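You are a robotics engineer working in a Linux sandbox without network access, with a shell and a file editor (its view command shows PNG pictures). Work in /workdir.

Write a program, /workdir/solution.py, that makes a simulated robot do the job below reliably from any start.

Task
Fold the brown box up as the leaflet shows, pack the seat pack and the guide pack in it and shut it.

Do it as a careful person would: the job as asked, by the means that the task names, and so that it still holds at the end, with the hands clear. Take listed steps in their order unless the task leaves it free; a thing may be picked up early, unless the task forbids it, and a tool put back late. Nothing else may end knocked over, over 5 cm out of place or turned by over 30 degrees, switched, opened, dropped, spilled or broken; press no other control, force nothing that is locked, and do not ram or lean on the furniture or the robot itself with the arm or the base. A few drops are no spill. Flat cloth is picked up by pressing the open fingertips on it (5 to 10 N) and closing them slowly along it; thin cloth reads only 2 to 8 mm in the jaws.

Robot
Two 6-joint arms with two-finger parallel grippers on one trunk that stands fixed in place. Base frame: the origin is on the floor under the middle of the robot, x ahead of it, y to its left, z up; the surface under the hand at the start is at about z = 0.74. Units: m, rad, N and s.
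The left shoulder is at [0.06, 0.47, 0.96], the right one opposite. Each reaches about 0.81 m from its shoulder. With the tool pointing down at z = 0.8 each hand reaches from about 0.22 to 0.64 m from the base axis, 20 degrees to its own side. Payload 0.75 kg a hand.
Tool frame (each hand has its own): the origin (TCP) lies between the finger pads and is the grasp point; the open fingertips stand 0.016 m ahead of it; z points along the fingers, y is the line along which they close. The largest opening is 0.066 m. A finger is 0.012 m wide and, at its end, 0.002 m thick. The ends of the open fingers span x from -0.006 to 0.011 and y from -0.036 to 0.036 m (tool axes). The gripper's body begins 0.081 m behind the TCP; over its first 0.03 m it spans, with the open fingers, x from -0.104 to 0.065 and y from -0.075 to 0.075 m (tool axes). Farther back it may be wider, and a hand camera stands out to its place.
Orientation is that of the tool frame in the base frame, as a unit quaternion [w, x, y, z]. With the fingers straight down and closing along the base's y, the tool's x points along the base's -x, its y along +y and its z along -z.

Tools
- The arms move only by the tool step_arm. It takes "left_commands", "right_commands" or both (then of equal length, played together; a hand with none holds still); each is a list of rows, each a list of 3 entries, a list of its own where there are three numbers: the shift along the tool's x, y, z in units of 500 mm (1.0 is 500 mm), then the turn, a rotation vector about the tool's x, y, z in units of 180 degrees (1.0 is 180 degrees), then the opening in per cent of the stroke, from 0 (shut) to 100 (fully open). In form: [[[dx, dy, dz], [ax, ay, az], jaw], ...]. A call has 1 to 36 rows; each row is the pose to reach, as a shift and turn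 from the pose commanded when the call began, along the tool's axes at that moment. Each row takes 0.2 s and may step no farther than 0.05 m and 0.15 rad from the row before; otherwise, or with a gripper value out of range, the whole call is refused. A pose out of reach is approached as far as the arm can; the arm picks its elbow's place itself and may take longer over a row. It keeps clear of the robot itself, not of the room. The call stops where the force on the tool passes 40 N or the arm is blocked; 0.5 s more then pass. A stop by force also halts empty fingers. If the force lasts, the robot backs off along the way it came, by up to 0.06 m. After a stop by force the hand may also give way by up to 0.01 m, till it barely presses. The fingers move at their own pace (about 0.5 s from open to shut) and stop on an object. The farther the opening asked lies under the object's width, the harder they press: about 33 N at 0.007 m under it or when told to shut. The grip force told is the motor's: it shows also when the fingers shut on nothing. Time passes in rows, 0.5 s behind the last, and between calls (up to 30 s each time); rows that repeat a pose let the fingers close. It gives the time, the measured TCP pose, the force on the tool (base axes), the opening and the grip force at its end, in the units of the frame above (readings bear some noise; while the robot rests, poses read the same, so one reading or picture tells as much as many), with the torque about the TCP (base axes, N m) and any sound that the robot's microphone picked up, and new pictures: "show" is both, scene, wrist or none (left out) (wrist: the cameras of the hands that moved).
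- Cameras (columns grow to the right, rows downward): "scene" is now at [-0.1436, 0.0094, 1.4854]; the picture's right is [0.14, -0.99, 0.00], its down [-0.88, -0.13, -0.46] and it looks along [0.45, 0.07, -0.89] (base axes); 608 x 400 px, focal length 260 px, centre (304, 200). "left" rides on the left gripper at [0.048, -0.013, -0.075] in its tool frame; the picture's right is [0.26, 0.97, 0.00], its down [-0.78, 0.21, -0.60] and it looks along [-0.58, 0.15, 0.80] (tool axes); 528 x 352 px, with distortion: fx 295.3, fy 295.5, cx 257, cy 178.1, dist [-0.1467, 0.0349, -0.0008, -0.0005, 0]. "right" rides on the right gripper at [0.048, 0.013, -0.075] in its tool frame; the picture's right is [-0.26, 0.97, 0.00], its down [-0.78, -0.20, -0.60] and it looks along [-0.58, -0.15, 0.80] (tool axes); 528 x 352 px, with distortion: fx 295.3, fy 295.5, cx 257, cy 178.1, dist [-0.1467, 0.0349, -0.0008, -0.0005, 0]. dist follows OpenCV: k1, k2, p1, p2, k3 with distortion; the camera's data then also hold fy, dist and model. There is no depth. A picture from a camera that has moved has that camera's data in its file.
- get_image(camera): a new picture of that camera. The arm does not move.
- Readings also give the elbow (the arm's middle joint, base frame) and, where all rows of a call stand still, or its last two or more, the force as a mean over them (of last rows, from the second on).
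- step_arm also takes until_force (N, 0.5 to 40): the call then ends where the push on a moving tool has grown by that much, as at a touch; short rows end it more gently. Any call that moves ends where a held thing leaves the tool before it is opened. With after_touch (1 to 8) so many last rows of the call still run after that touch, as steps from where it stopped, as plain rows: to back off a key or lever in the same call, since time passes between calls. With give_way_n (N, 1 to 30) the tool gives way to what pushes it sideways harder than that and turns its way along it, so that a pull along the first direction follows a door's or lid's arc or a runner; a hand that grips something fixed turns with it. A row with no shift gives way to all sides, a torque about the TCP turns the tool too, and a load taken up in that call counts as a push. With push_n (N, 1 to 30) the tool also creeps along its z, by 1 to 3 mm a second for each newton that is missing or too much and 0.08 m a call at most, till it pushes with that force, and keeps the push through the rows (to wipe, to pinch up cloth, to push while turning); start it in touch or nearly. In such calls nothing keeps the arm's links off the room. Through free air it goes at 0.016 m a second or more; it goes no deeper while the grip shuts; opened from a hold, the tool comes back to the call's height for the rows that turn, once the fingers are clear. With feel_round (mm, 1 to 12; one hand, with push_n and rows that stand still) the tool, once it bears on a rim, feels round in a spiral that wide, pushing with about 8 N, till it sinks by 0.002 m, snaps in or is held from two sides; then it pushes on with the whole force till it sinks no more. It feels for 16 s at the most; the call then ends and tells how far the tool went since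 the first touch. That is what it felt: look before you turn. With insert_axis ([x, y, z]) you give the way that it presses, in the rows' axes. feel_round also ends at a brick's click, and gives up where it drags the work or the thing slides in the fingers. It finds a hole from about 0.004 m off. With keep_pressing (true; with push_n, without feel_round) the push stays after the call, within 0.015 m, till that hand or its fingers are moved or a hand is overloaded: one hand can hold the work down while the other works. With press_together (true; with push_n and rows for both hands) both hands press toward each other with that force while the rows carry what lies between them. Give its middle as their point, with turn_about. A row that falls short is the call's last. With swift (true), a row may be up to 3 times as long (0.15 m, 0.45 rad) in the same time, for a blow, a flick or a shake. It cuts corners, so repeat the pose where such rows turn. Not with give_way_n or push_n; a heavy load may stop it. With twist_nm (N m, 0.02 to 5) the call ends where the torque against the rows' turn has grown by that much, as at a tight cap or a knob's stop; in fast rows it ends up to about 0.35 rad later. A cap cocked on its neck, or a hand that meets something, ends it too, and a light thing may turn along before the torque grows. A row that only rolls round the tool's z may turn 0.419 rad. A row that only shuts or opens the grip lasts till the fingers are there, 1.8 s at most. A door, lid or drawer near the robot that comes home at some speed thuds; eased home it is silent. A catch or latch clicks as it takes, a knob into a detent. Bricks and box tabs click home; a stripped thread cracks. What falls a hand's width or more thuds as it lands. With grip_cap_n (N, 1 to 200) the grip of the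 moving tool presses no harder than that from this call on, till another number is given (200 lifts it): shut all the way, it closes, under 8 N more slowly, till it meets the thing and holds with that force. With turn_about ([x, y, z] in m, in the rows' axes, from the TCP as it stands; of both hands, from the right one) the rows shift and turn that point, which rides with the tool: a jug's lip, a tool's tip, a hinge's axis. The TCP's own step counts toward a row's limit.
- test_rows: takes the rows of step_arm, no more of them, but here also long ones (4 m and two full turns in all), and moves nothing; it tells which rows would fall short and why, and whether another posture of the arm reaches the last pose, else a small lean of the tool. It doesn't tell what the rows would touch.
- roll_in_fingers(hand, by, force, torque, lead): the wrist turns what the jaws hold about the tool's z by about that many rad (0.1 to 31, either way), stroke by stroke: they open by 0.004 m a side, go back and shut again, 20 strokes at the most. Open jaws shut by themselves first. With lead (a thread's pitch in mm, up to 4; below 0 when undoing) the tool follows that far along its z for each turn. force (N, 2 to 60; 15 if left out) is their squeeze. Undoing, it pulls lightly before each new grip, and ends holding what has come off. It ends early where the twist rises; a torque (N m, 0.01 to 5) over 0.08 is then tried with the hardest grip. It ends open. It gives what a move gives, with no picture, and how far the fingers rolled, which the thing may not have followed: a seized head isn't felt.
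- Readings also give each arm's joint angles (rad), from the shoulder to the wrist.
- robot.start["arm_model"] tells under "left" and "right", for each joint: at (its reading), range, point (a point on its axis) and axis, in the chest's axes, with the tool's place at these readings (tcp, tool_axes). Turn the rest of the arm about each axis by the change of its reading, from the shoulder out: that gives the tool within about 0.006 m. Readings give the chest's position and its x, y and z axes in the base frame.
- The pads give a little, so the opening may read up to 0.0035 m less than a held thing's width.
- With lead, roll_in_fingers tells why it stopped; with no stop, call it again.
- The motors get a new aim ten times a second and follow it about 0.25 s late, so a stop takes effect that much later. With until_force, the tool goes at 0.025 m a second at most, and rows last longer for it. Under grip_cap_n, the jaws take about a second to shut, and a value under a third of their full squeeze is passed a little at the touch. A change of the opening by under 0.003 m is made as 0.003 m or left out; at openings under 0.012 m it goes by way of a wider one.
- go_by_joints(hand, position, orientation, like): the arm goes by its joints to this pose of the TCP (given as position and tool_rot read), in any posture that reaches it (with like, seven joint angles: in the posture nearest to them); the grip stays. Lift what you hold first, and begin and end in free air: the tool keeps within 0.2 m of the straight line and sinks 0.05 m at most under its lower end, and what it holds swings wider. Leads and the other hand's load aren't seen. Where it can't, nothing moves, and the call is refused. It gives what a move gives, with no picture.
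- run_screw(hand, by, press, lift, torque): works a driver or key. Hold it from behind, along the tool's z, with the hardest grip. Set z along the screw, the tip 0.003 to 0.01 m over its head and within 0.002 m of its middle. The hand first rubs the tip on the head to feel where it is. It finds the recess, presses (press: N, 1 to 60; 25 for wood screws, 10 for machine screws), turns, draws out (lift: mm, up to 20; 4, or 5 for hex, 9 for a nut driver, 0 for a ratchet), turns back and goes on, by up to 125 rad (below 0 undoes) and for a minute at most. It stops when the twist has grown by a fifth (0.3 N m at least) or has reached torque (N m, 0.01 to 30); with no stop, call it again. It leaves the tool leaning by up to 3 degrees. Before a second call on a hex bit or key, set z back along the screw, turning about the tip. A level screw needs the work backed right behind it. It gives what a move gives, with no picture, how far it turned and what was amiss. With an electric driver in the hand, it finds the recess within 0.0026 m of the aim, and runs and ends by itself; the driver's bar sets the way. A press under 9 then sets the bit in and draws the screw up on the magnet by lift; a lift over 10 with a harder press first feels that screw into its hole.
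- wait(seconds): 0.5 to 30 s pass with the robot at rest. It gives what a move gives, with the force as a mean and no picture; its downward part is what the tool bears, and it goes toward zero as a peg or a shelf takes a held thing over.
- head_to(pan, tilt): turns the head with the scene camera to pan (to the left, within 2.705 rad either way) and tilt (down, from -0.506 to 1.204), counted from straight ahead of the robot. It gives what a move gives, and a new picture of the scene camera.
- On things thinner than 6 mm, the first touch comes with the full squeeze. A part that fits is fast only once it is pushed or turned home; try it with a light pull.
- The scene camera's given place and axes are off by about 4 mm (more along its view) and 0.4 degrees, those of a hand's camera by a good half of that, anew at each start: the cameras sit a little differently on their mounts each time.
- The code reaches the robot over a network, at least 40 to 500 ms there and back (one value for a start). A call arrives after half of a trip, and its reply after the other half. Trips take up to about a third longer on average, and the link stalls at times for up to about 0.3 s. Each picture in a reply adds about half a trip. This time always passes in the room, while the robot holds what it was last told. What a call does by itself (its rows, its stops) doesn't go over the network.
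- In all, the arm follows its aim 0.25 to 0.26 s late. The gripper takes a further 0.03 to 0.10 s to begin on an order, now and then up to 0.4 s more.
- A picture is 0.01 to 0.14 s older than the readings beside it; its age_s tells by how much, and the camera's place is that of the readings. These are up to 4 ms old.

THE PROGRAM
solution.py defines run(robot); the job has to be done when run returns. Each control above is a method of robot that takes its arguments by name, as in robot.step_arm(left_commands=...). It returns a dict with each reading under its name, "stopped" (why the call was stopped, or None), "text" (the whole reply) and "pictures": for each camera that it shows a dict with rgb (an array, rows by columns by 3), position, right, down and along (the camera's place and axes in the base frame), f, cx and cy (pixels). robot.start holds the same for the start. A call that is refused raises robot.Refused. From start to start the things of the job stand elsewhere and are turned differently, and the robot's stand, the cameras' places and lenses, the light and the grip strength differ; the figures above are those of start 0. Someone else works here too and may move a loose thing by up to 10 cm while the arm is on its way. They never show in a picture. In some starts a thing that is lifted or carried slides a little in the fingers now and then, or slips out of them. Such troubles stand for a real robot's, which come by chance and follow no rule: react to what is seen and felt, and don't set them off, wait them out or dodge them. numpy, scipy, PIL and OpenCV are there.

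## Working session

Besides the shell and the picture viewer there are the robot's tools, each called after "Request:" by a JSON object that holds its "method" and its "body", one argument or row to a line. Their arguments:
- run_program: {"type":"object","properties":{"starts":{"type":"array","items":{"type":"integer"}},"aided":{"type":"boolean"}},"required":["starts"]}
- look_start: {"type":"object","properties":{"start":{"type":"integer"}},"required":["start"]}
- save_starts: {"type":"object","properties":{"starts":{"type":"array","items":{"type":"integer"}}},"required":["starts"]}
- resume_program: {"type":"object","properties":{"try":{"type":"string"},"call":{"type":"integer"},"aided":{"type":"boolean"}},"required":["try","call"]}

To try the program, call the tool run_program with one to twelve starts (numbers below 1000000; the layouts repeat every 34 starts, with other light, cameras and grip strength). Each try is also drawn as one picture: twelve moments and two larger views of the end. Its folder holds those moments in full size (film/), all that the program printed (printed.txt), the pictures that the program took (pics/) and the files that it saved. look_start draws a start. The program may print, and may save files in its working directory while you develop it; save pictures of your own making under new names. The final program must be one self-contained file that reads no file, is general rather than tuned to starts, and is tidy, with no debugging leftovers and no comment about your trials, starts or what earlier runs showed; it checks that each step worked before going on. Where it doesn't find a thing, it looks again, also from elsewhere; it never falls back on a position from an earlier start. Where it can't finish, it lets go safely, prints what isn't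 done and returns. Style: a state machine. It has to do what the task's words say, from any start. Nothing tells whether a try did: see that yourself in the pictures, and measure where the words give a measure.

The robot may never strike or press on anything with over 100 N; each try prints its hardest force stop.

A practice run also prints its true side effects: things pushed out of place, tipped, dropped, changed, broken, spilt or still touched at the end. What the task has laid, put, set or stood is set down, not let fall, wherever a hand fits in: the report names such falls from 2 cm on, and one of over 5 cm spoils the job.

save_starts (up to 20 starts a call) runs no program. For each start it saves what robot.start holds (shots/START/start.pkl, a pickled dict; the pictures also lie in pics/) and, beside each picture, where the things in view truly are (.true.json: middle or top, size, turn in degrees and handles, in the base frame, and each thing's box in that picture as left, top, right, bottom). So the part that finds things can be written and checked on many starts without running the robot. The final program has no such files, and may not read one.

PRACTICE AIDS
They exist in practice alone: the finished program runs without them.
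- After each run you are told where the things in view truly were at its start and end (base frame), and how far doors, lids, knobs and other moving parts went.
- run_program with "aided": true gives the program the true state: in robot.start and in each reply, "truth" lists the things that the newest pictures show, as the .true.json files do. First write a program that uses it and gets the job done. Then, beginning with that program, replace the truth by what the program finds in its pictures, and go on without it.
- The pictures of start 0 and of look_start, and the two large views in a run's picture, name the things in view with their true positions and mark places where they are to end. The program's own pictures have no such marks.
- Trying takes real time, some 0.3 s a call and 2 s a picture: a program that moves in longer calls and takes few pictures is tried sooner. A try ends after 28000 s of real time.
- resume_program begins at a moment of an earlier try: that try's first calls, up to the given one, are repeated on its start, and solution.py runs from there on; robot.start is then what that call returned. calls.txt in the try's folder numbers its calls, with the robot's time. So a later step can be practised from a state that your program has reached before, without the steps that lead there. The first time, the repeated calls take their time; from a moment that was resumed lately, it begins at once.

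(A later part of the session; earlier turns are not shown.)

```bash
cd /workdir && ls && wc -l src/* && cat dev/build.py && cat src/a_base.py
```

```text
__pycache__
dev
pics
runs
shots
solution.py
src
start0
  211 src/a_base.py
  177 src/b_arm.py
  372 src/c_sight.py
  178 src/d_rig.py
  275 src/e_bench.py
  486 src/f_job.py
 1699 total
"""build.py final | [until=STATE] [from=RUNDIR:CALL] [state=NAME] [extra=FILE] [NAME=value (upper case: a global)]"""
import sys,glob,pickle,re,py_compile
src=''.join(open(f).read() for f in sorted(glob.glob('/workdir/src/*.py'))); o=dict(a.split('=',1) for a in sys.argv[1:] if '=' in a)
def load(f):
    out=[]; f=open(f,'rb')
    while True:
        try: out.append(pickle.load(f))
        except EOFError: return out
if 'final' not in sys.argv:
    res=None
    if 'from' in o:
        run,call=o['from'].split(':'); d,=glob.glob('/workdir/runs/%s'%run) or glob.glob('/workdir/runs/%s_*'%run); call=int(call)
        S=[s for s in load(d+'/states.pkl') if s[0]==call and s[1]==o.get('state',s[1])]
        if S: res=pickle.dumps(S[-1])
        elif not glob.glob(d+'/marks.pkl'): res=pickle.dumps((call,o['state'],[s for s in load(d+'/fits.pkl') if s[0]==call][-1][4]))
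        else: res=pickle.dumps((call,o['state'],[s for s in load(d+'/marks.pkl') if s[0]==call][-1][1]))
    job=src[src.index('class Job'):]; states=['look']+sorted(set(re.findall(r"return '(\w+)'",job))-{'done','look'})+['calibrate','recover']
    if 'extra' in o: src+=open(o['extra']).read()
    src+=open('/workdir/dev/wrap.py').read()+'STATES=%r\nUNTIL=%r\nRESUME=%r\n'%(states,o.get('until'),res)+''.join('%s=%s\n'%kv for kv in o.items() if kv[0].isupper())
open('/workdir/solution.py','w').write(src); py_compile.compile('/workdir/solution.py',doraise=True); print('built')
"""Fold the brown box as the leaflet shows, pack the seat pack and the guide pack in it and shut it.

Poses in the base frame are in metres. Places on the box are in millimetres, in its own axes as
it lies flat: u across, v from the lid toward the front wall, w up. Angles are in degrees.
"""
import collections
import contextlib
import copy
import itertools
import re

import cv2
import numpy as np
from scipy.spatial.transform import Rotation

LEFT, RIGHT = HANDS = ('left', 'right')
SCENE = 'scene'
X, Y, Z = np.eye(3)
FREE = np.zeros(3)
TABLE = 0.74
CARD = 0.003
CENTROID = -60                                             # v of the flat blank's middle
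END = {1: '+', -1: '-'}


class Trouble(Exception):
    """A step did not go as it should."""


# ---------------------------------------------------------------- geometry

def sind(angle):
    return np.sin(np.radians(angle))


def cosd(angle):
    return np.cos(np.radians(angle))


def polar(angle):
    return np.array([cosd(angle), sind(angle)])


def wrap(angle, half_turn=np.pi):
    return (angle + half_turn) % (2 * half_turn) - half_turn


def norm(vector):
    return float(np.linalg.norm(vector))


def unit(vector):
    return np.array(vector, float) / norm(vector)


def turned(rotvec):
    return cv2.Rodrigues(np.array(rotvec, float))[0]


def rotvec(R):
    return Rotation.from_matrix(R).as_rotvec()


def spin(axis, angle):
    return turned(np.array(axis) * np.radians(angle))


def axes(z, x):
    """The frame whose z lies along z and whose x lies nearest to x."""
    z = unit(z)
    x = unit(np.array(x, float) - z * np.dot(x, z))
    return np.column_stack([x, np.cross(z, x), z])


def orthonormal(columns):
    u, _, vt = np.linalg.svd(np.array(columns, float).T)
    return u @ vt


def leaning(azimuth, tilt):
    """Fingers down but for a tilt toward the azimuth, closing across it; the camera looks that way."""
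    return spin(Z, azimuth) @ spin(Y, -tilt) @ axes(-Z, -X)


def cuboid(xs, ys, zs):
    return np.array([(x, y, z) for x in xs for y in ys for z in zs], float)


def steps(first, last, size):
    """Even steps of at most this size, without the first value."""
    count = int(np.max(np.abs(np.subtract(last, first)) / size)) + 1
    return np.linspace(first, last, count + 1)[1:]


# ---------------------------------------------------------------- the things

def panel(parent, pivot, axis, outline, thick=CARD):
    """A flat convex piece that turns about a crease in its parent."""
    ring = np.c_[outline, np.zeros(len(outline))] * 1e-3
    return dict(parent=parent, pivot=np.array([*pivot, 0]) * 1e-3, axis=np.array([*axis, 0.]),
                corners=np.r_[ring + Z * thick / 2, ring - Z * thick / 2])


def both_sides(half):
    return half + [(-u, v) for u, v in half[::-1]]


def blank_panels():
    """The cut of the blank. Names end in + or - for the side of u."""
    cut = {
        'base': panel(None, (0, 0), (1, 0), both_sides([(81.5, -71.6), (81.5, 71.6)])),
        'front': panel('base', (0, 71.6), (1, 0), both_sides([(82.5, 71.6), (82.5, 114.6)])),
        'top': panel('front', (0, 114.6), (1, 0), both_sides([(78.9, 114.6), (78.5, 121.4)])),
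        'inner': panel('top', (0, 121.4), (1, 0), both_sides([(78.5, 121.4), (76.1, 162.5)])),
        'back': panel('base', (0, -71.6), (-1, 0), both_sides([(81.1, -114.5), (81.1, -71.6)])),
        'lid': panel('back', (0, -114.5), (-1, 0), both_sides([(77.5, -247.6), (77, -114.5)])),
        'flap': panel('lid', (0, -247.6), (-1, 0), both_sides([(60.3, -282.1), (72.2, -247.6)])),
    }
    for s, end in END.items():
        def own(outline):
            return [(s * u, v) for u, v in outline]
        cut['side' + end] = panel('base', (s * 81.5, 0), (0, -s), own(
            [(81.5, -68.2), (124.5, -68.2), (124.5, 68.2), (81.5, 68.2)]))
        cut['front ear' + end] = panel('side' + end, (0, 68.2), (1, 0), own(
            [(84.7, 68.2), (122.5, 68.2), (122.5, 103.1), (112.7, 123.1), (84.7, 123.1)]))
        cut['back ear' + end] = panel('side' + end, (0, -68.2), (-1, 0), own(
            [(84.7, -119.3), (112.3, -119.3), (122.5, -99.3), (122.5, -68.2), (84.7, -68.2)]))
        cut['wing' + end] = panel('lid', (s * 77, 0), (0, -s), own(
            [(77, -241), (111.6, -227.4), (111.6, -160.1), (104.3, -145.5), (97.1, -134.6),
             (88.8, -125.7), (77, -121.5)]))
    return cut


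class Thing:
    """The place of a thing and the angles of its creases. Its shapes are the angles that it may
    have taken since it was last seen. Its tint weighs a pixel's warmth and greenness so that the
    thing stands out from the table."""

    def __init__(self, name, panels, tint):
        self.name, self.panels, self.tint = name, panels, tint
        self.size = np.ptp(panels['base']['corners'], axis=0)
        self.creases = [name for name in panels if name != 'base']
        self.keys = ['x', 'y', 'z', 'yaw', 'pitch', 'roll'] + self.creases
        self.state = {**dict.fromkeys(self.keys, 0.), 'x': .4, 'z': TABLE + self.size[2] / 2}
        self.shapes = [{}]

    def __getitem__(self, key):
        return self.state[key]

    def but(self, changes):
        other = copy.copy(self)
        other.state = {**self.state, **changes}
        return other

    def placed(self, x, y, yaw):
        return self.but(dict(x=x, y=y, yaw=yaw))

    def resting(self, level=TABLE, pitch=0, roll=0):
        """The shape in which the thing, tilted so, reaches down to this level."""
        shape = dict(pitch=pitch, roll=roll)
        return {**shape, 'z': level + np.abs(self.but(shape).R[2]) @ self.size / 2}

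    @property
    def R(self):
        return spin(Z, self['yaw']) @ spin(Y, self['pitch']) @ spin(X, self['roll'])

    @property
    def middle(self):
        return np.array([self['x'], self['y'], self['z']])

    def frame(self, name):
        piece = self.panels[name]
        if piece['parent'] is None:
            return self.R, self.middle
        R, origin = self.frame(piece['parent'])
        bend = spin(piece['axis'], self[name])
        return R @ bend, origin + R @ (piece['pivot'] - bend @ piece['pivot'])

    def at(self, u, v, w=0, on='base'):
        R, origin = self.frame(on)
        return origin + R @ np.array([u, v, w]) * 1e-3

    def local(self, point):
        return (point - self.middle) @ self.R * 1e3

    def solids(self):
        frames = {name: self.frame(name) for name in self.panels}
        return {name: self.panels[name]['corners'] @ R.T + origin for name, (R, origin) in frames.items()}

    def corners(self):
        return np.vstack(list(self.solids().values()))

    def carried(self, pose, other):
        """Where a pose goes if it keeps its place on this thing as that moves to the other's place."""
        turn = other.R @ self.R.T
        return other.middle + turn @ (pose[0] - self.middle), turn @ pose[1]

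    def follow(self, before, after):
        """Move along the table as a hand did that went from one pose to another."""
        turn = np.degrees(rotvec(after[1] @ before[1].T)[2])
        x, y, _ = after[0] + spin(Z, turn) @ (self.middle - before[0])
        self.state = self.placed(x, y, self['yaw'] + turn).state

    def carries(self, crease, name):
        return name is not None and (name == crease or self.carries(crease, self.panels[name]['parent']))


def pack(name, length, width, height, tint):
    outline = both_sides([(length / 2, -width / 2), (length / 2, width / 2)])
    return Thing(name, {'base': panel(None, (0, 0), (1, 0), outline, height * 1e-3)}, tint)
```

```bash
cd /workdir && cat src/c_sight.py
```

```text
# ---------------------------------------------------------------- seeing

NEAR = 0.02                                                # nothing nearer to a camera is drawn
SUPPORT = .55                                              # least share of an outline that has to be seen
CELL = 0.004                                               # of the plan view of the table
PLAN = np.stack(np.broadcast_arrays(np.arange(0, .95, CELL)[:, None], np.arange(-.9, .7, CELL), TABLE), -1)
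TEAL = np.array([.94, 1.04, 1.01])
WORKSPACE = cuboid((.28, .6), (-.6, .33), [TABLE])
PLATE = cuboid((0, .187), (-.6, .6), (.775, .833))          # on which the arms stand


def sample(image, pixels):
    flat = np.asarray(pixels, np.float32).reshape(len(pixels), -1, 2)
    return cv2.remap(image, flat[..., 0], flat[..., 1], cv2.INTER_LINEAR).reshape(pixels.shape[:-1])


class View:
    """One picture, freed of its distortion, and the place of the camera that took it."""

    def __init__(self, camera, picture, arm=None, balance=None):
        self.camera, self.arm, self.f = camera, arm, picture['f']
        self.given = np.array(picture['position'], float), orthonormal([picture[k] for k in ('right', 'down', 'along')])
        self.origin, self.R = self.given
        rgb = np.asarray(picture['rgb'])
        rim = 24 if 'dist' in picture else 0
        self.shape = rgb.shape[0] + 2 * rim, rgb.shape[1] + 2 * rim
        self.centre = np.array([picture['cx'], picture['cy']]) + rim
        lens = np.array([[self.f, 0, picture['cx']], [0, picture.get('fy', self.f), picture['cy']], [0, 0, 1]])
        ideal = np.array([[self.f, 0, self.centre[0]], [0, self.f, self.centre[1]], [0, 0, 1]])
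        maps = cv2.initUndistortRectifyMap(lens, np.array(picture.get('dist', [0] * 5), float), None, ideal,
                                           self.shape[::-1], cv2.CV_32FC1)
        colour = cv2.remap(cv2.GaussianBlur(rgb.astype(np.float32), (0, 0), .6), *maps, cv2.INTER_LINEAR)
        self.light = colour.mean(2)
        self.inside = cv2.erode(cv2.remap(np.ones(rgb.shape[:2], np.uint8), *maps, cv2.INTER_NEAREST),
                                np.ones((5, 5)), borderValue=0) > 0
        self.dark = self.light < .45 * np.percentile(self.light[self.inside], 85)
        self.balance = self.table_balance(colour) if balance is None else balance
        colour = np.minimum(colour * self.balance, 265)
        tone = np.log((colour + 10) / (285 - colour))      # undoes the paling of bright colours
        self.warmth = (tone @ [1, -.6, -.4]).astype(np.float32)
        self.green = (tone @ [-.5, 1, -.5]).astype(np.float32)
        if arm:
            self.q = arm.q

    def table_balance(self, colour):
        """The gains of red, green and blue that give the table its usual colour in this camera."""
        seen = colour[self.inside & ~self.dark & self.mask([WORKSPACE])]
        if len(seen) < 1000:
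            return np.ones(3)
        green = seen[:, 1] / seen.sum(1)
        table = np.median(seen[green >= np.percentile(green, 60)], axis=0)
        return table.mean() / table * TEAL

    def place(self, mount, offset=None):
        """Put the camera where errors of its mount and of the arm's joints take it."""
        origin, R = self.given
        if self.arm:
            p0, R0 = self.arm.chain.forward(self.q)[:2]
            p1, R1, self.joint_points, self.joint_axes = self.arm.chain.forward(self.q + offset)
            origin, R = p1 + R1 @ R0.T @ (origin - p0), R1 @ R0.T @ R
        self.origin, self.R = origin + R @ mount[:3], R @ turned(mount[3:])

    def project(self, points):
        seen = (points - self.origin) @ self.R
        return self.f * seen[..., :2] / np.maximum(seen[..., 2:], 1e-3) + self.centre

    def hull(self, solid):
        """The corners of a convex solid that make its outline in the picture, in order."""
        depth = (solid - self.origin) @ self.R[:, 2] - NEAR
        ahead = depth > 0
        if not ahead.any():
            return solid[:0]
        if not ahead.all():
            share = (depth[ahead, None] / (depth[ahead, None] - depth[~ahead]))[..., None]
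            solid = np.r_[solid[ahead], (solid[ahead, None] * (1 - share) + solid[~ahead] * share).reshape(-1, 3)]
        return solid[cv2.convexHull(self.project(solid).astype(np.float32), returnPoints=False).ravel()]

    def fill(self, hulls):
        mask = np.zeros(self.shape, np.uint8)
        for hull in hulls:
            if len(hull):
                cv2.fillConvexPoly(mask, np.round(self.project(hull) * 4).astype(np.int32), 1, shift=2)
        return mask

    def mask(self, solids, grow=0):
        mask = self.fill([self.hull(solid) for solid in solids])
        return cv2.dilate(mask, np.ones((2 * grow + 1,) * 2)) > 0

    def classify(self, thing, hidden, card, anywhere):
        """Score each pixel from 1, coloured like the thing, to -1; 0 is for what tells nothing.
        Where card lies behind a pack, the pack has to stand out from that."""
        known, solids = self.inside & ~hidden, thing.solids().values()
        tone = thing.tint[0] * self.warmth + thing.tint[1] * self.green
        self.known, self.card = known, card
        if (card & known).sum() > 100:
            tone -= card * self.card_tone(tone[card & known], self.light[card & known])
        if anywhere:
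            inner = outer = tone[known & ~self.dark & self.mask([WORKSPACE])]
        else:
            within, around = self.mask(solids), self.mask(solids, 40 if self.arm else 12)
            inner, outer = (tone[known & ~self.dark & part] for part in (within, around & ~within))
        if len(outer) < 100:
            self.score = np.zeros(self.shape, np.float32)
            return
        low = np.percentile(outer, 30 if thing.creases else 55)
        low = np.median(outer[np.abs(outer - low) < .2])
        inner = inner[inner > low + .3]
        high = np.median(inner) if len(inner) > 20 else low + .7
        score = np.clip((tone - low) / np.clip((high - low) / 2, .22, .55) - 1, -1, 1)
        if not thing.creases:
            label = np.ones((int(.028 * self.f / max(norm(thing.middle - self.origin), .12)) | 1,) * 2)
            score = cv2.morphologyEx(np.where(known & ~self.dark, score, -1), cv2.MORPH_CLOSE, label).clip(score)
        shade = cv2.morphologyEx((self.dark & (score < 0)).astype(np.uint8), cv2.MORPH_OPEN, np.ones((5, 5)))
        self.score = (score * (known & (cv2.dilate(shade, np.ones((5, 5))) == 0))).astype(np.float32)

    def card_tone(self, tones, lights):
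        """The tone that card has at each pixel's brightness. It is richer in the shade."""
        parts = np.array_split(np.argsort(lights), 8)[:-1]
        tones = np.maximum.accumulate([np.percentile(tones[part], 60) for part in parts[::-1]])[::-1]
        return np.interp(self.light, [np.median(lights[part]) for part in parts], np.maximum(tones, 0))

    def plans(self):
        """Plan views of the table with the scores for the thing, and with those for bare table or card."""
        greens = self.green[self.known & self.mask([WORKSPACE])]
        level = np.percentile(greens, 70) if len(greens) else 0
        bare = (np.clip(1 + (self.green - level) / .08 + 9 * self.card, -1, 1) * self.known).astype(np.float32)
        ahead = (PLAN - self.origin) @ self.R[:, 2] > NEAR
        return [sample(image, self.project(PLAN)) * ahead for image in (self.score, bare)]

    def match(self, thing, plans):
        """Where the thing, turned as it is, best matches the plan views, and how well."""
        shadows = [(self.origin + (solid - self.origin) * ((TABLE - self.origin[2]) / (solid[:, 2:] - self.origin[2]))
                    - thing.middle)[:, 1::-1] / CELL for solid in thing.solids().values()]
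        first = np.floor(np.vstack(shadows).min(0)) - 6
        shape = np.zeros((np.vstack(shadows).max(0) - first + 7).astype(int)[::-1], np.uint8)
        for shadow in shadows:
            cv2.fillConvexPoly(shape, cv2.convexHull(np.round((shadow - first) * 4).astype(np.int32)), 1, shift=2)
        shape = shape.astype(np.float32)
        ring = (cv2.dilate(shape, np.ones((9, 9))) - shape) / 2
        merits = [cv2.matchTemplate(plan, template, cv2.TM_CCORR) for plan, template in zip(plans, (shape - ring, ring))]
        _, merit, _, best = cv2.minMaxLoc(sum(merits))
        x, y = PLAN[0, 0, :2] + (best - first)[::-1] * CELL
        return merit, thing.placed(x, y, thing['yaw']).state

    def outline(self, thing):
        """Points along the thing's outline: their panel, place, pixel and outward normal."""
        hulls = {name: self.hull(solid) for name, solid in thing.solids().items()}
        self.covered = self.fill(hulls.values())
        start, end = np.vstack(list(hulls.values())), np.vstack([np.roll(h, -1, 0) for h in hulls.values()])
        owner = np.repeat(np.arange(len(hulls)), [len(h) for h in hulls.values()])
        count = (np.linalg.norm(end - start, axis=1) / .005).astype(int)
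        edge = np.repeat(np.arange(len(count)), count)
        share = (np.arange(len(edge)) - np.repeat(np.cumsum(count) - count, count) + .5) / count[edge]
        points = start[edge] + (end - start)[edge] * share[:, None]
        pixels, along = self.project(points), (self.project(end) - self.project(start))[edge]
        normals = along[:, ::-1] * [1, -1] / np.maximum(np.linalg.norm(along, axis=1), 1e-6)[:, None]
        keep = (pixels > 3).all(1) & (pixels < np.array(self.shape[::-1]) - 4).all(1)
        beside = np.round(pixels[keep] + 2.2 * normals[keep]).astype(int)
        keep[keep] = self.covered[beside[:, 1], beside[:, 0]] == 0
        return owner[edge][keep], points[keep], pixels[keep], normals[keep]

    def edges(self, pixels, normals, radius):
        """How far out along each normal the thing's colour ends, and how clearly."""
        pitch = max(radius / 8, .5)
        reach, side = int(round(radius / pitch)), max(3, int(round(2 / pitch)))
        line = np.arange(-reach - side + .5, reach + side) * pitch
        image = self.score if pitch < 1.5 else cv2.blur(self.score, (int(pitch) | 1,) * 2)
        profile = sample(image, pixels[:, None] + line[:, None] * normals[:, None])
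        sums = np.c_[np.zeros(len(pixels)), np.cumsum(profile, 1)]
        means = (sums[:, side:] - sums[:, :-side]) / side
        inner, outer = means[:, :-side], means[:, side:]
        shifts = np.arange(-reach, reach + 1) * pitch
        step = (inner - outer) / 2 * ((inner > .15) & (outer < -.1))
        best = np.argmax(step * (1 - .3 * (shifts / radius) ** 2), 1)
        rows = np.arange(len(best))
        window = best[:, None] + np.arange(2 * side)
        top, bottom = profile[rows, best][:, None], profile[rows, best + 2 * side - 1][:, None]
        share = np.clip((profile[rows[:, None], window] - bottom) / np.maximum(top - bottom, .3), 0, 1)
        known = np.abs(profile[:, reach:reach + 2 * side]).min(1) > 0
        return shifts[best] + (share.sum(1) - side) * pitch, step[rows, best], known


class Sight:
    """A Kalman filter over the things, the joints' offsets and the cameras' mounts.

    It fits the things' outlines to pictures. Each camera also has small errors that hold only
    for the posture of its last look."""

    OFFSETS = np.radians([.8, .8, .8, 2.5, 1.5, 3.])
    POSTURE = {SCENE: np.repeat([.0007, .0007], 3), **dict.fromkeys(HANDS, np.radians([.1, .1, .15, .4, .3, .4]))}

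    def __init__(self, arms, things):
        self.arms, self.things = arms, things
        spread = {('mount', SCENE): np.repeat([.005, .008], 3), ('posture', SCENE): self.POSTURE[SCENE]}
        for hand in HANDS:
            spread['mount', hand] = np.repeat([.0025, .004], 3)
            spread['offsets', hand], spread['posture', hand] = self.OFFSETS, self.POSTURE[hand]
        for thing in things:
            spread[thing.name] = np.r_[.01, .01, .0005, 5., .01, .01, np.full(len(thing.creases), .1)]
        ends = np.cumsum([len(values) for values in spread.values()])
        self.index = {key: np.arange(end - len(values), end) for (key, values), end in zip(spread.items(), ends)}
        self.P = np.diag(np.concatenate(list(spread.values())) ** 2)
        self.x = np.zeros(len(self.P))
        self.known = set()

    def forget(self, index, spread):
        self.P[index, :] = self.P[:, index] = 0
        self.P[index, index] = np.square(spread)

    def loosen(self, thing, shift=0., turn=0., creases=()):
        """The thing may have moved, taken any of its shapes, and bent these creases within their spreads."""
        index, spreads = self.index[thing.name], dict(creases)
        self.P[index[[0, 1, 3]], index[[0, 1, 3]]] += np.square([shift, shift, turn])
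        for name in set().union(*thing.shapes):
            values = [thing.but(shape)[name] for shape in thing.shapes + [{}]]
            spreads[name] = np.ptp(values) / 2 + (3 if name in thing.creases else .002)
        for name, spread in spreads.items():
            self.forget(index[thing.keys.index(name)], spread)

    def lay(self, thing, state):
        """A hand has laid a pack flat there."""
        thing.state, thing.shapes = state, [{}]
        self.forget(self.index[thing.name], [.004, .004, .0005, 4, .01, .01])
        self.known.add(thing)

    def remount(self, camera):
        self.P[self.index['mount', camera], self.index['mount', camera]] += np.repeat([.002, .004], 3) ** 2

    def touch(self, arm, miss):
        """The fingertips rest on a known surface, but are taken to be this much higher."""
        slope = np.zeros(len(self.x))
        for kind in ('offsets', 'posture'):
            slope[self.index[kind, arm.name]] = arm.chain.jacobian(arm.q + arm.offset, TIP)[2]
        gain = self.P @ slope / (slope @ self.P @ slope + .0006 ** 2)
        self.x, self.P = self.x - gain * miss, self.P - np.outer(gain, slope @ self.P)
        arm.offset = self.joint_offsets(self.x, arm.name)

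    def joint_offsets(self, x, hand):
        return x[self.index['offsets', hand]] + x[self.index['posture', hand]]

    def arrange(self, x, thing, views):
        for view in views:
            mount = x[self.index['mount', view.camera]]
            if view.arm:
                view.place(mount, self.joint_offsets(x, view.camera))
            else:
                view.place(mount + x[self.index['posture', SCENE]])
        return thing.but(dict(zip(thing.keys, x[self.index[thing.name]])))

    def slopes(self, thing, view, owner, points, pixels, normals):
        """How far each outline point moves along its normal, in pixels, with each unknown."""
        depth = (points - view.origin) @ view.R[:, 2]
        push = np.c_[normals * view.f, -((pixels - view.centre) * normals).sum(1)] / depth[:, None] @ view.R.T
        moment = np.cross(points, push)

        def about(pivot, axis):
            return moment @ axis - push @ np.cross(axis, pivot)
        J, index = np.zeros((len(points), len(self.x))), self.index[thing.name]
        J[:, index[:3]] = push
        for i, axis in zip(index[3:], (Z, spin(Z, thing['yaw']) @ Y, thing.R @ X)):
            J[:, i] = np.radians(about(thing.middle, axis))
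        for i, crease in zip(index[6:], thing.creases):
            (R, origin), piece = thing.frame(crease), thing.panels[crease]
            carried = np.array([thing.carries(crease, name) for name in thing.panels])[owner]
            J[:, i] = np.radians(about(origin + R @ piece['pivot'], R @ piece['axis'])) * carried
        J[:, self.index['mount', view.camera]] = -np.c_[push @ view.R, (moment - np.cross(view.origin, push)) @ view.R]
        if view.arm:
            joints = -np.column_stack([about(*joint) for joint in zip(view.joint_points, view.joint_axes)])
            J[:, self.index['offsets', view.camera]] = J[:, self.index['posture', view.camera]] = joints
        else:
            J[:, self.index['posture', SCENE]] = J[:, self.index['mount', SCENE]]
        return J, view.f / depth * 1e-3

    def descend(self, thing, views, prior, x):
        """Fit the outline from one first guess, from wide searches to narrow ones."""
        information, P = np.linalg.inv(self.P), self.P
        for widest in (40, 28, 20, 14, 10, 7, 5, 4, 3, 3):
            now, H, g, fits = self.arrange(x, thing, views), information.copy(), information @ (prior - x), []
            for view in views:
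                owner, points, pixels, normals = view.outline(now)
                if len(points) < 4:
                    continue
                J, scale = self.slopes(now, view, owner, points, pixels, normals)
                radius = np.clip(2.5 * np.sqrt(np.percentile(((J @ self.P) * J).sum(1), 80)), 3, widest)
                miss, clear, known = view.edges(pixels, normals, radius)
                noise = np.hypot(.3 + radius / 15, .5 * scale)
                weight = np.clip(2 * clear - .3, 0, 1) / (1 + (miss / (.25 * radius + noise)) ** 2) ** 2 / (3 * noise ** 2)
                H += (J.T * weight) @ J
                g += J.T @ (weight * miss)
                fits += list(((clear > .3) & (np.abs(miss) < 1 + 1.5 * scale))[known])
            P = np.linalg.inv(H)
            x = x + P @ g
        now, cover = self.arrange(x, thing, views), 0.
        for view in views:
            view.outline(now)
            cover += (view.score * view.covered).sum() * (norm(now.middle - view.origin) / view.f * 1e3) ** 2
        surprise = (x - prior) @ information @ (x - prior)
        return dict(x=x, P=P, merit=cover + 15 * (2 * sum(fits) - len(fits)) - 10 * surprise, surprise=surprise,
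                    support=np.mean(fits) if len(fits) > 12 else 0., count=len(fits))

    def prepare(self, thing, views, anywhere=False):
        """Mask what may hide the thing or be taken for it, and score the pixels."""
        self.x[self.index[thing.name]] = [thing[key] for key in thing.keys]
        self.arrange(self.x, thing, views)
        others = self.known - {thing}
        packs = [other.corners() for other in others if not other.creases]
        card = [solid for other in others if other.creases for solid in other.solids().values()]
        for view in views:
            robot = [solid for arm in self.arms.values()
                     for solid in (arm.solids()[:6] if arm is view.arm else arm.solids() + arm.links())]
            grow = 4 if view.arm else 2
            hidden = view.mask(robot + [PLATE], grow) | view.mask(packs, grow - 1)
            view.classify(thing, hidden, view.mask(card, grow), anywhere)

    def search(self, thing, view, guesses):
        """These guesses, each moved to where it matches the view best; the best come first."""
        self.prepare(thing, [view], True)
        plans = view.plans()
        matches = [view.match(thing.but(guess), plans) for guess in guesses]
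        return [state for _, state in sorted(matches, key=lambda match: -match[0])]

    def locate(self, thing, views):
        """Find a thing that may lie anywhere and be turned any way. Tells whether it was found.
        A pack is taken to lie flat unless another of its shapes fits clearly better."""
        if thing.creases:
            return self.seek(thing, views, thing.shapes, range(-180, 180, 8), 3, 8, SUPPORT)
        choices = [thing.shapes[:1], thing.shapes][:len(thing.shapes)]
        return any(self.seek(thing, views, shapes, range(-90, 90, 30), 24, 60, least)
                   for least in (.85, .7, SUPPORT) for shapes in choices)

    def seek(self, thing, views, shapes, yaws, tries, turn, least):
        """Fit a thing from the best few places at which these shapes match the first view."""
        before = thing.state, thing.shapes, self.P.copy()
        guesses = self.search(thing, views[0], [{**shape, 'yaw': yaw} for yaw in yaws for shape in shapes])
        thing.state, thing.shapes = guesses[0], shapes
        self.forget(self.index[thing.name][:6], [.015, .015, .001, turn, .01, .01])
        self.loosen(thing)
        near = [guess for guess in guesses[:tries] if norm(thing.but(guess).middle - thing.middle) < .08]
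        if self.fit(thing, views, near, least):
            self.known.add(thing)
            return True
        thing.state, thing.shapes, self.P = before
        return False

    def clearance(self, view, thing):
        """How far each cell of the plan view lies from anything but the bare table and this thing."""
        self.prepare(thing, [view], True)
        view.known &= ~view.mask(thing.solids().values(), 3)
        blocked = cv2.blur(view.plans()[1], (9, 9)) < -.1
        return cv2.distanceTransform((~blocked).astype(np.uint8), cv2.DIST_L2, 5) * CELL

    def fit(self, thing, views, guesses=({},), least=SUPPORT):
        """Update all from these views. Tells whether the thing's outline was found in them."""
        for view in views:
            self.x[self.index['posture', view.camera]] = 0
            self.forget(self.index['posture', view.camera], self.POSTURE[view.camera])
        self.prepare(thing, views)
        trials = []
        for guess in guesses:
            x = self.x.copy()
            x[self.index[thing.name]] = [thing.but(guess)[key] for key in thing.keys]
            trials.append(self.descend(thing, views, self.x, x))
        self.last = best = max(trials, key=lambda trial: trial['merit'])
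        if best['support'] < least:
            return False
        self.x, self.P = best['x'], (best['P'] + best['P'].T) / 2
        thing.state, thing.shapes = self.arrange(self.x, thing, views).state, [{}]
        for hand, arm in self.arms.items():
            arm.offset = self.joint_offsets(self.x, hand)
        return True
```

```bash
cd /workdir && cat src/b_arm.py src/d_rig.py
```

```text
# ---------------------------------------------------------------- the arms

JOINTS = [0, 1, 3, 4, 5, 6]                                # readings that belong to real joints
STIFFNESS = np.array([135., 215., 220., 30., 68., 20.])    # of the joints, N m per rad
STICKING = np.array([1, .2, .5, 1, 1, 1])                  # share of their friction met while pressing
SAG = .68                                                  # share of their mean lag that is due to weight
TIP = np.array([0.003, 0, 0.0172])                         # middle of the fingertips in the tool frame
FINGER = [(0, (-6, 5), (0, 2)), (-48, (-21, 14), (3, 23)), (-70, (-31, 24), (5, 27)), (-97, (-25, 15), (6, 27))]


def wrench(force):
    return np.r_[force, np.zeros(6 - len(force))]


def opening(gap):
    """Per cent of the stroke that leaves this many millimetres between the fingertips."""
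    return float(np.clip((gap - 2) / .66, 0, 100))


class Chain:
    """Forward and inverse kinematics of one arm."""

    def __init__(self, start, hand):
        model = start['arm_model'][hand]
        chest, A = np.array(start['chest position']), np.array(start['chest axes']).T
        self.zero, self.limits = np.array(model['at'])[JOINTS], np.array(model['range'])[JOINTS]
        self.points = np.array(model['point'])[JOINTS] @ A.T + chest
        self.axes = np.array([unit(axis) for axis in np.array(model['axis'])[JOINTS] @ A.T])
        self.tcp, self.tool = A @ model['tcp'] + chest, orthonormal(np.array(model['tool_axes']) @ A.T)
        p, R, points, axis = self.forward(np.zeros(6))
        up = axis[0] * np.sign(axis[0][2])
        self.mount = axes(up, np.cross(axis[1], up))
        self.signs = np.sign([axis[0] @ up, 1, axis[2] @ axis[1], axis[3] @ up, axis[4] @ axis[1], axis[5] @ up])
        self.shoulder, self.hand, self.rest = points[1], R.T @ (p - points[4]), self.mount.T @ R
        elbow = self.mount.T @ (points[2] - points[1])
        self.upper, self.fore = norm(elbow), norm(points[4] - points[2])
        self.bend = np.arctan2(elbow[0], elbow[2])

    def forward(self, q):
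        """The TCP's pose, and a point on each joint's axis and that axis."""
        R, t, points, axis = np.eye(3), np.zeros(3), [], []
        for point, direction, angle in zip(self.points, self.axes, q - self.zero):
            points.append(R @ point + t)
            axis.append(R @ direction)
            turn = turned(axis[-1] * angle)
            R, t = turn @ R, turn @ (t - points[-1]) + points[-1]
        return R @ self.tcp + t, R @ self.tool, np.array(points), np.array(axis)

    def jacobian(self, q, offset=FREE):
        p, R, points, axis = self.forward(q)
        return np.vstack([np.cross(axis, p + R @ offset - points).T, axis.T])

    def inverse(self, p, R, near=None):
        """Joint angles for a pose of the TCP, and by how much they miss it."""
        wrist = self.mount.T @ (p - R @ self.hand - self.shoulder)
        a, b = self.upper, self.fore
        d = min(norm(wrist), a + b)
        pan, slope = np.arctan2(wrist[1], wrist[0]), np.arctan2(np.hypot(*wrist[:2]), wrist[2])
        upper = slope - np.arccos(np.clip((a * a + d * d - b * b) / (2 * a * d), -1, 1))
        fore = slope + np.arccos(np.clip((b * b + d * d - a * a) / (2 * b * d), -1, 1))
        M = turned(-Y * fore) @ turned(-Z * pan) @ self.mount.T @ R @ self.rest.T
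        twist, pitch, roll = np.arctan2(M[1, 2], M[0, 2]), np.arccos(np.clip(M[2, 2], -1, 1)), np.arctan2(M[2, 1], -M[2, 0])
        options = [wrap(np.array([pan, upper - self.bend, fore - upper + self.bend, twist + flip, pitch * sign, roll + flip]))
                   * self.signs for flip, sign in ((0, 1), (np.pi, -1))]
        if near is None:
            q = min(options, key=lambda c: abs(c[3]) + 9 * (abs(c[5]) > 3))
        else:
            q = min(options, key=lambda c: np.abs(wrap(c - near)).sum())
        beyond = np.maximum(np.maximum(self.limits[:, 0] - q, q - self.limits[:, 1]), 0).sum()
        return q, norm(wrist) - d + .2 * beyond


class Arm:
    """One arm: its readings, its last command, and how both differ from where its fingertips are."""

    def __init__(self, start, name):
        self.name, self.chain = name, Chain(start, name)
        self.offset = np.zeros(6)                                   # true joint angles less their readings
        self.low = np.radians([-.25, 0, -.2, -.3, -.3, -.4])        # how far the joints rest from their aims
        self.high = np.radians([.25, .5, .8, .3, .35, .4])
        self.read(start)
        self.jaw = 100.
        self.settle()

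    def read(self, reply):
        w, x, y, z = reply[self.name + '_tool_rot']
        place, turn = np.array(reply[self.name + '_position']), Rotation.from_quat([x, y, z, w]).as_matrix()
        self.width, self.load = reply[self.name + '_width'] * 1e3, np.array(reply[self.name + '_contact_force'])
        q = np.array(reply[self.name + '_joint angles'])[JOINTS]
        p, R = self.chain.forward(q)[:2]
        weight = np.repeat([1e4, 7e2], 3)
        error = np.r_[place - p, rotvec(turn @ R.T)]
        A = np.vstack([self.chain.jacobian(q) * weight[:, None], np.eye(6) * 1e3])
        self.q = q + np.linalg.lstsq(A, np.r_[weight * error, np.zeros(6)], rcond=None)[0]

    def settle(self):
        """After a stop the robot commands the measured pose, raised by the arm's sag."""
        self.command = self.chain.forward(self.q - SAG * self.slack(self.q)[0])[:2]
        self.goal, self.drag, self.force = self.q, np.zeros(6), np.zeros(6)

    def pose(self, q=None):
        """Where the fingertips truly are."""
        p, R = self.chain.forward((self.q if q is None else q) + self.offset)[:2]
        return p + R @ TIP, R

    def aim(self):
        return self.pose(self.goal)

    def solve(self, p, R, near=None):
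        q, miss = self.chain.inverse(p - R @ TIP, R, None if near is None else near + self.offset)
        return q - self.offset, miss

    def reach(self, p, R, near=None):
        q, miss = self.solve(p, R, near)
        if miss > 1e-3:
            raise Trouble('the %s hand cannot reach %s' % (self.name, p.round(3)))
        return q

    def reach_of(self, p, R):
        """How far the wrist is from the shoulder."""
        return norm(p - R @ (TIP + self.chain.hand) - self.chain.shoulder)

    def margin(self, poses):
        """How far (rad) a path keeps from the joints' limits and from a stretched wrist."""
        q, worst = None, 1.
        for p, R in poses:
            last, (q, miss) = q, self.solve(p, R, q)
            room = np.minimum(q - self.chain.limits[:, 0], self.chain.limits[:, 1] - q).min()
            jump = 0 if last is None else np.abs(q - last).max()
            worst = min(worst, room - 20 * miss, abs(q[4]) - .15, 2 - jump)
        return worst

    def slack(self, q):
        """Middle and half width of the lag that sag and friction leave in each joint."""
        chain, high = self.chain, self.high.copy()
        high[1] += .077 * (chain.upper * np.sin(q[1] + chain.bend) + chain.fore * np.sin(q[1] + q[2]))
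        return (self.low + high) / 2, (high - self.low) / 2

    def commands(self, rows):
        """The TCP commands that bring the fingertips through these rows with their forces."""
        q, out = self.goal if self.force.any() else self.q, []
        for p, R, jaw, force in rows:
            last, q = q, self.reach(p, R, q)
            if force[2] < -7:
                self.drag = np.clip((q - last) / np.radians(.3), -1, 1) * STICKING
            else:
                self.drag = np.clip(self.drag + (q - last) / np.radians(.12), -1, 1)
            middle, half = self.slack(q)
            spring = self.chain.jacobian(q + self.offset, TIP).T @ wrench(force) / STIFFNESS
            out.append((*self.chain.forward(q - middle + self.drag * half + spring)[:2], jaw))
        self.goal, self.force = q, wrench(rows[-1][3])
        return out

    def learn(self, before):
        """After a move through free air, note how far each joint that moved has lagged."""
        middle, half = self.slack(self.q)
        lag = self.q - self.chain.inverse(*self.command, self.q)[0] - middle + self.drag * half
        moved = (self.goal - before) * self.drag > np.radians(.6)
        for j in np.flatnonzero(moved & (np.abs(self.drag) == 1)):
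            if j not in (3, 5) or abs(self.q[4]) > .5:
                (self.low if self.drag[j] > 0 else self.high)[j] += .3 * np.clip(lag[j], -.005, .005)

    def solids(self):
        """The hand's parts as convex solids in the base frame."""
        half, camera = self.width / 2, 13 if self.name == RIGHT else -13
        parts = [np.vstack([cuboid(xs, [s * (half + y) for y in ys], [z]) for z, xs, ys in FINGER[i:i + 2]])
                 for s in (1, -1) for i in range(3)]
        parts += [cuboid((-34, 24), (-75, 75), (-130, -97)), cuboid((-109, -30), (-24, 24), (-158, -106)),
                  cuboid((-35, 25), (-27, 27), (-235, -130)), cuboid((24, 60), (camera - 11, camera + 11), (-102, -82))]
        p, R = self.pose()
        return [part @ R.T * 1e-3 + p for part in parts]

    def links(self):
        points, block = self.chain.forward(self.q + self.offset)[2], cuboid(*[(-.035, .035)] * 3)
        return [np.r_[block + points[i], block + points[j]] for i, j in ((1, 2), (2, 4))]



# ---------------------------------------------------------------- moving

class Path:
    """Rows for one hand: the pose of its fingertips, their opening and the force that they exert."""

    def __init__(self, hand):
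        self.hand, self.rows = hand, []
        (self.p, self.R), self.jaw, self.force = hand.aim(), hand.jaw, hand.force

    def add(self, p, R, jaw=None, force=FREE):
        self.p, self.R, self.jaw, self.force = p, R, self.jaw if jaw is None else jaw, wrench(force)
        self.rows.append((p, R, self.jaw, self.force))
        return self

    def through(self, rows):
        for row in rows:
            self.add(*row)
        return self

    def stay(self, count, jaw=None):
        return self.through([(self.p, self.R, jaw, self.force)] * count)

    def to(self, p=None, R=None, jaw=None, force=FREE, step=.02, turn=.1):
        """A straight line, along which the force changes too."""
        p0, R0, force0 = self.p, self.R, self.force
        shift, twist = FREE if p is None else p - p0, FREE if R is None else rotvec(R @ R0.T)
        change = wrench(force) - force0
        rows = max(norm(shift) / step, norm(twist) / turn, norm(change) / 4, .1)
        return self.through((p0 + shift * k, turned(twist * k) @ R0, jaw, force0 + change * k)
                            for k in steps(0, 1, 1 / rows))

    def by(self, shift, **options):
        return self.to(self.p + shift, **options)

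    def back(self, distance, **options):
        return self.by(-self.R[:, 2] * distance, **options)

    def swing(self, p, R, jaw):
        """A straight line on which the hand turns the way round that its joints allow."""
        hand, p0 = self.hand, self.p
        first, last = hand.reach(self.p, self.R, hand.goal), hand.reach(p, R)
        rows = max(np.abs(last - first).max() / .12, norm(p - self.p) / .035, .1)
        return self.through((p0 + (p - p0) * k, hand.pose(first + (last - first) * k)[1], jaw)
                            for k in steps(0, 1, 1 / rows))

    def play(self, free=False, laden=False, **options):
        """The robot stops both hands when card slides out from between the fingers, and when the
        joints' friction and a firm press add up to its limit. Neither is a fault: the rest is
        played all the same, after a stop by force more lightly."""
        hand, other = self.hand, self.hand.other
        rows, before, held = self.rows, hand.q, other.path().stay(1).rows
        for stops in range(5):
            both = {hand: rows, other: held} if stops and held[0][3].any() else {hand: rows}
            stop = hand.rig.send(both, **({} if stops else options))
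            if not stop:
                return hand.learn(before) if free and not stops else None
            row, reason = stop
            pressing = max(norm(force[:3]) for *_, force in rows[max(row - 2, 0):row + 1] + held) > 8
            if not ('left the tool' in reason and not laden or 'force' in reason and pressing):
                break
            ease = .85 if 'force' in reason else 1
            rows = [(*place, force * ease) for *place, force in rows[max(row - 2, 0):]]
        raise Trouble(reason)


class Hand(Arm):
    """An arm that can be moved."""

    def __init__(self, rig, name):
        super().__init__(rig.robot.start, name)
        self.rig, self.side = rig, 1 if name == LEFT else -1

    @property
    def other(self):
        return self.rig.hands[RIGHT if self.name == LEFT else LEFT]

    def path(self):
        return Path(self)

    def jump(self, p, R):
        """Go by the joints through free air. The robot and this program then agree on the command."""
        q = self.reach(p, R)
        command = self.chain.forward(q - self.slack(q)[0])[:2]
        x, y, z, w = Rotation.from_matrix(command[1]).as_quat().tolist()
        for _ in range(3):
            reply = self.rig.call('go_by_joints', hand=self.name, position=command[0].tolist(),
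                                  orientation=[w, x, y, z], like=np.insert(q, 2, 0).tolist())
            if not reply['stopped']:
                self.settle()
                self.command, self.goal = command, q
                return
        raise Trouble('the %s hand was stopped: %s' % (self.name, reply['stopped']))

    def split(self, commands):
        """The same way in steps that the robot takes, each with the number of its row."""
        out, (p0, R0) = [], self.command
        for row, (p, R, jaw) in enumerate(commands):
            twist = rotvec(R @ R0.T)
            count = max(norm(p - p0) / .049, norm(twist) / .148, .1)
            out += [(p0 + (p - p0) * k, turned(twist * k) @ R0, jaw, row) for k in steps(0, 1, 1 / count)]
            p0, R0 = p, R
        return out

    def relative(self, commands):
        """These commands as the robot wants them. The last is the hand's command from now on."""
        (p0, R0), self.command, self.jaw = self.command, commands[-1][:2], commands[-1][2]
        return [[((p - p0) @ R0 / .5).tolist(), (rotvec(R0.T @ R) / np.pi).tolist(), float(jaw)]
                for p, R, jaw, _ in commands]

    def track(self, rows, lead=FREE, chunk=3):
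        """Play rows a few at a time; a lead over them takes up what the fingertips lag. Gives that lead."""
        for i in range(0, len(rows), chunk):
            part = rows[i:i + chunk]
            self.path().through((p + lead, *rest) for p, *rest in part).play()
            lead = lead + .7 * (part[-1][0] - self.pose()[0])
            lead = lead * .02 / max(norm(lead), .02)
        return lead

    def travel(self, p, R, jaw, height, **options):
        """Up to this height, across and down. Wide turns of the wrist are made on the hand's own side."""
        def raised(point):
            return np.r_[point[:2], max(point[2], height)]

        def aside(point):
            return np.array([point[0], self.side * max(self.side * point[1], .18), max(point[2], height + .04)])
        path = self.path()
        path.to(raised(path.p))
        if np.abs(self.reach(p, R) - self.goal)[3:].max() > .5:
            path.to(aside(path.p), step=.035).swing(aside(p), R, jaw)
        path.to(raised(p), R, jaw, step=.035).to(p).play(free=True, **options)


class Rig:
    """The robot with its hands, cameras and microphone."""

    def __init__(self, robot):
        self.robot, self.clicks, self.balances = robot, 0, {}
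        self.hands = {name: Hand(self, name) for name in HANDS}

    def call(self, tool, **arguments):
        try:
            reply = getattr(self.robot, tool)(**arguments)
        except self.robot.Refused as refusal:
            raise Trouble('%s was refused: %s' % (tool, refusal))
        if 'left_position' in reply:
            for hand in self.hands.values():
                hand.read(reply)
                if reply['stopped']:
                    hand.settle()
        self.clicks += reply['text'].count('click')
        return reply

    def send(self, rows, **options):
        """Play the rows of one hand or of both. If that is stopped, gives the first hand's row and why."""
        plans = {hand: hand.split(hand.commands(rows[hand])) for hand in rows}
        count = max(map(len, plans.values()))
        plans = {hand: plan + plan[-1:] * (count - len(plan)) for hand, plan in plans.items()}
        for first in range(0, count, 36):
            parts = {hand.name + '_commands': hand.relative(plan[first:first + 36]) for hand, plan in plans.items()}
            reply = self.call('step_arm', **parts, **options)
            if reply['stopped']:
                row = re.search(r'in row (\d+)', reply['stopped'])
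                at = min(first + (int(row[1]) if row else 36), count) - 1
                return next(iter(plans.values()))[at][3], reply['stopped']
            if 'out of reach' in reply['text']:
                raise Trouble('a pose is out of reach')
        return None

    def look(self, camera):
        picture = self.call('get_image', camera=camera)['pictures'][camera]
        view = View(camera, picture, self.hands.get(camera), self.balances.get(camera))
        self.balances[camera] = view.balance
        return view

    def wait(self, seconds):
        self.call('wait', seconds=seconds)
```

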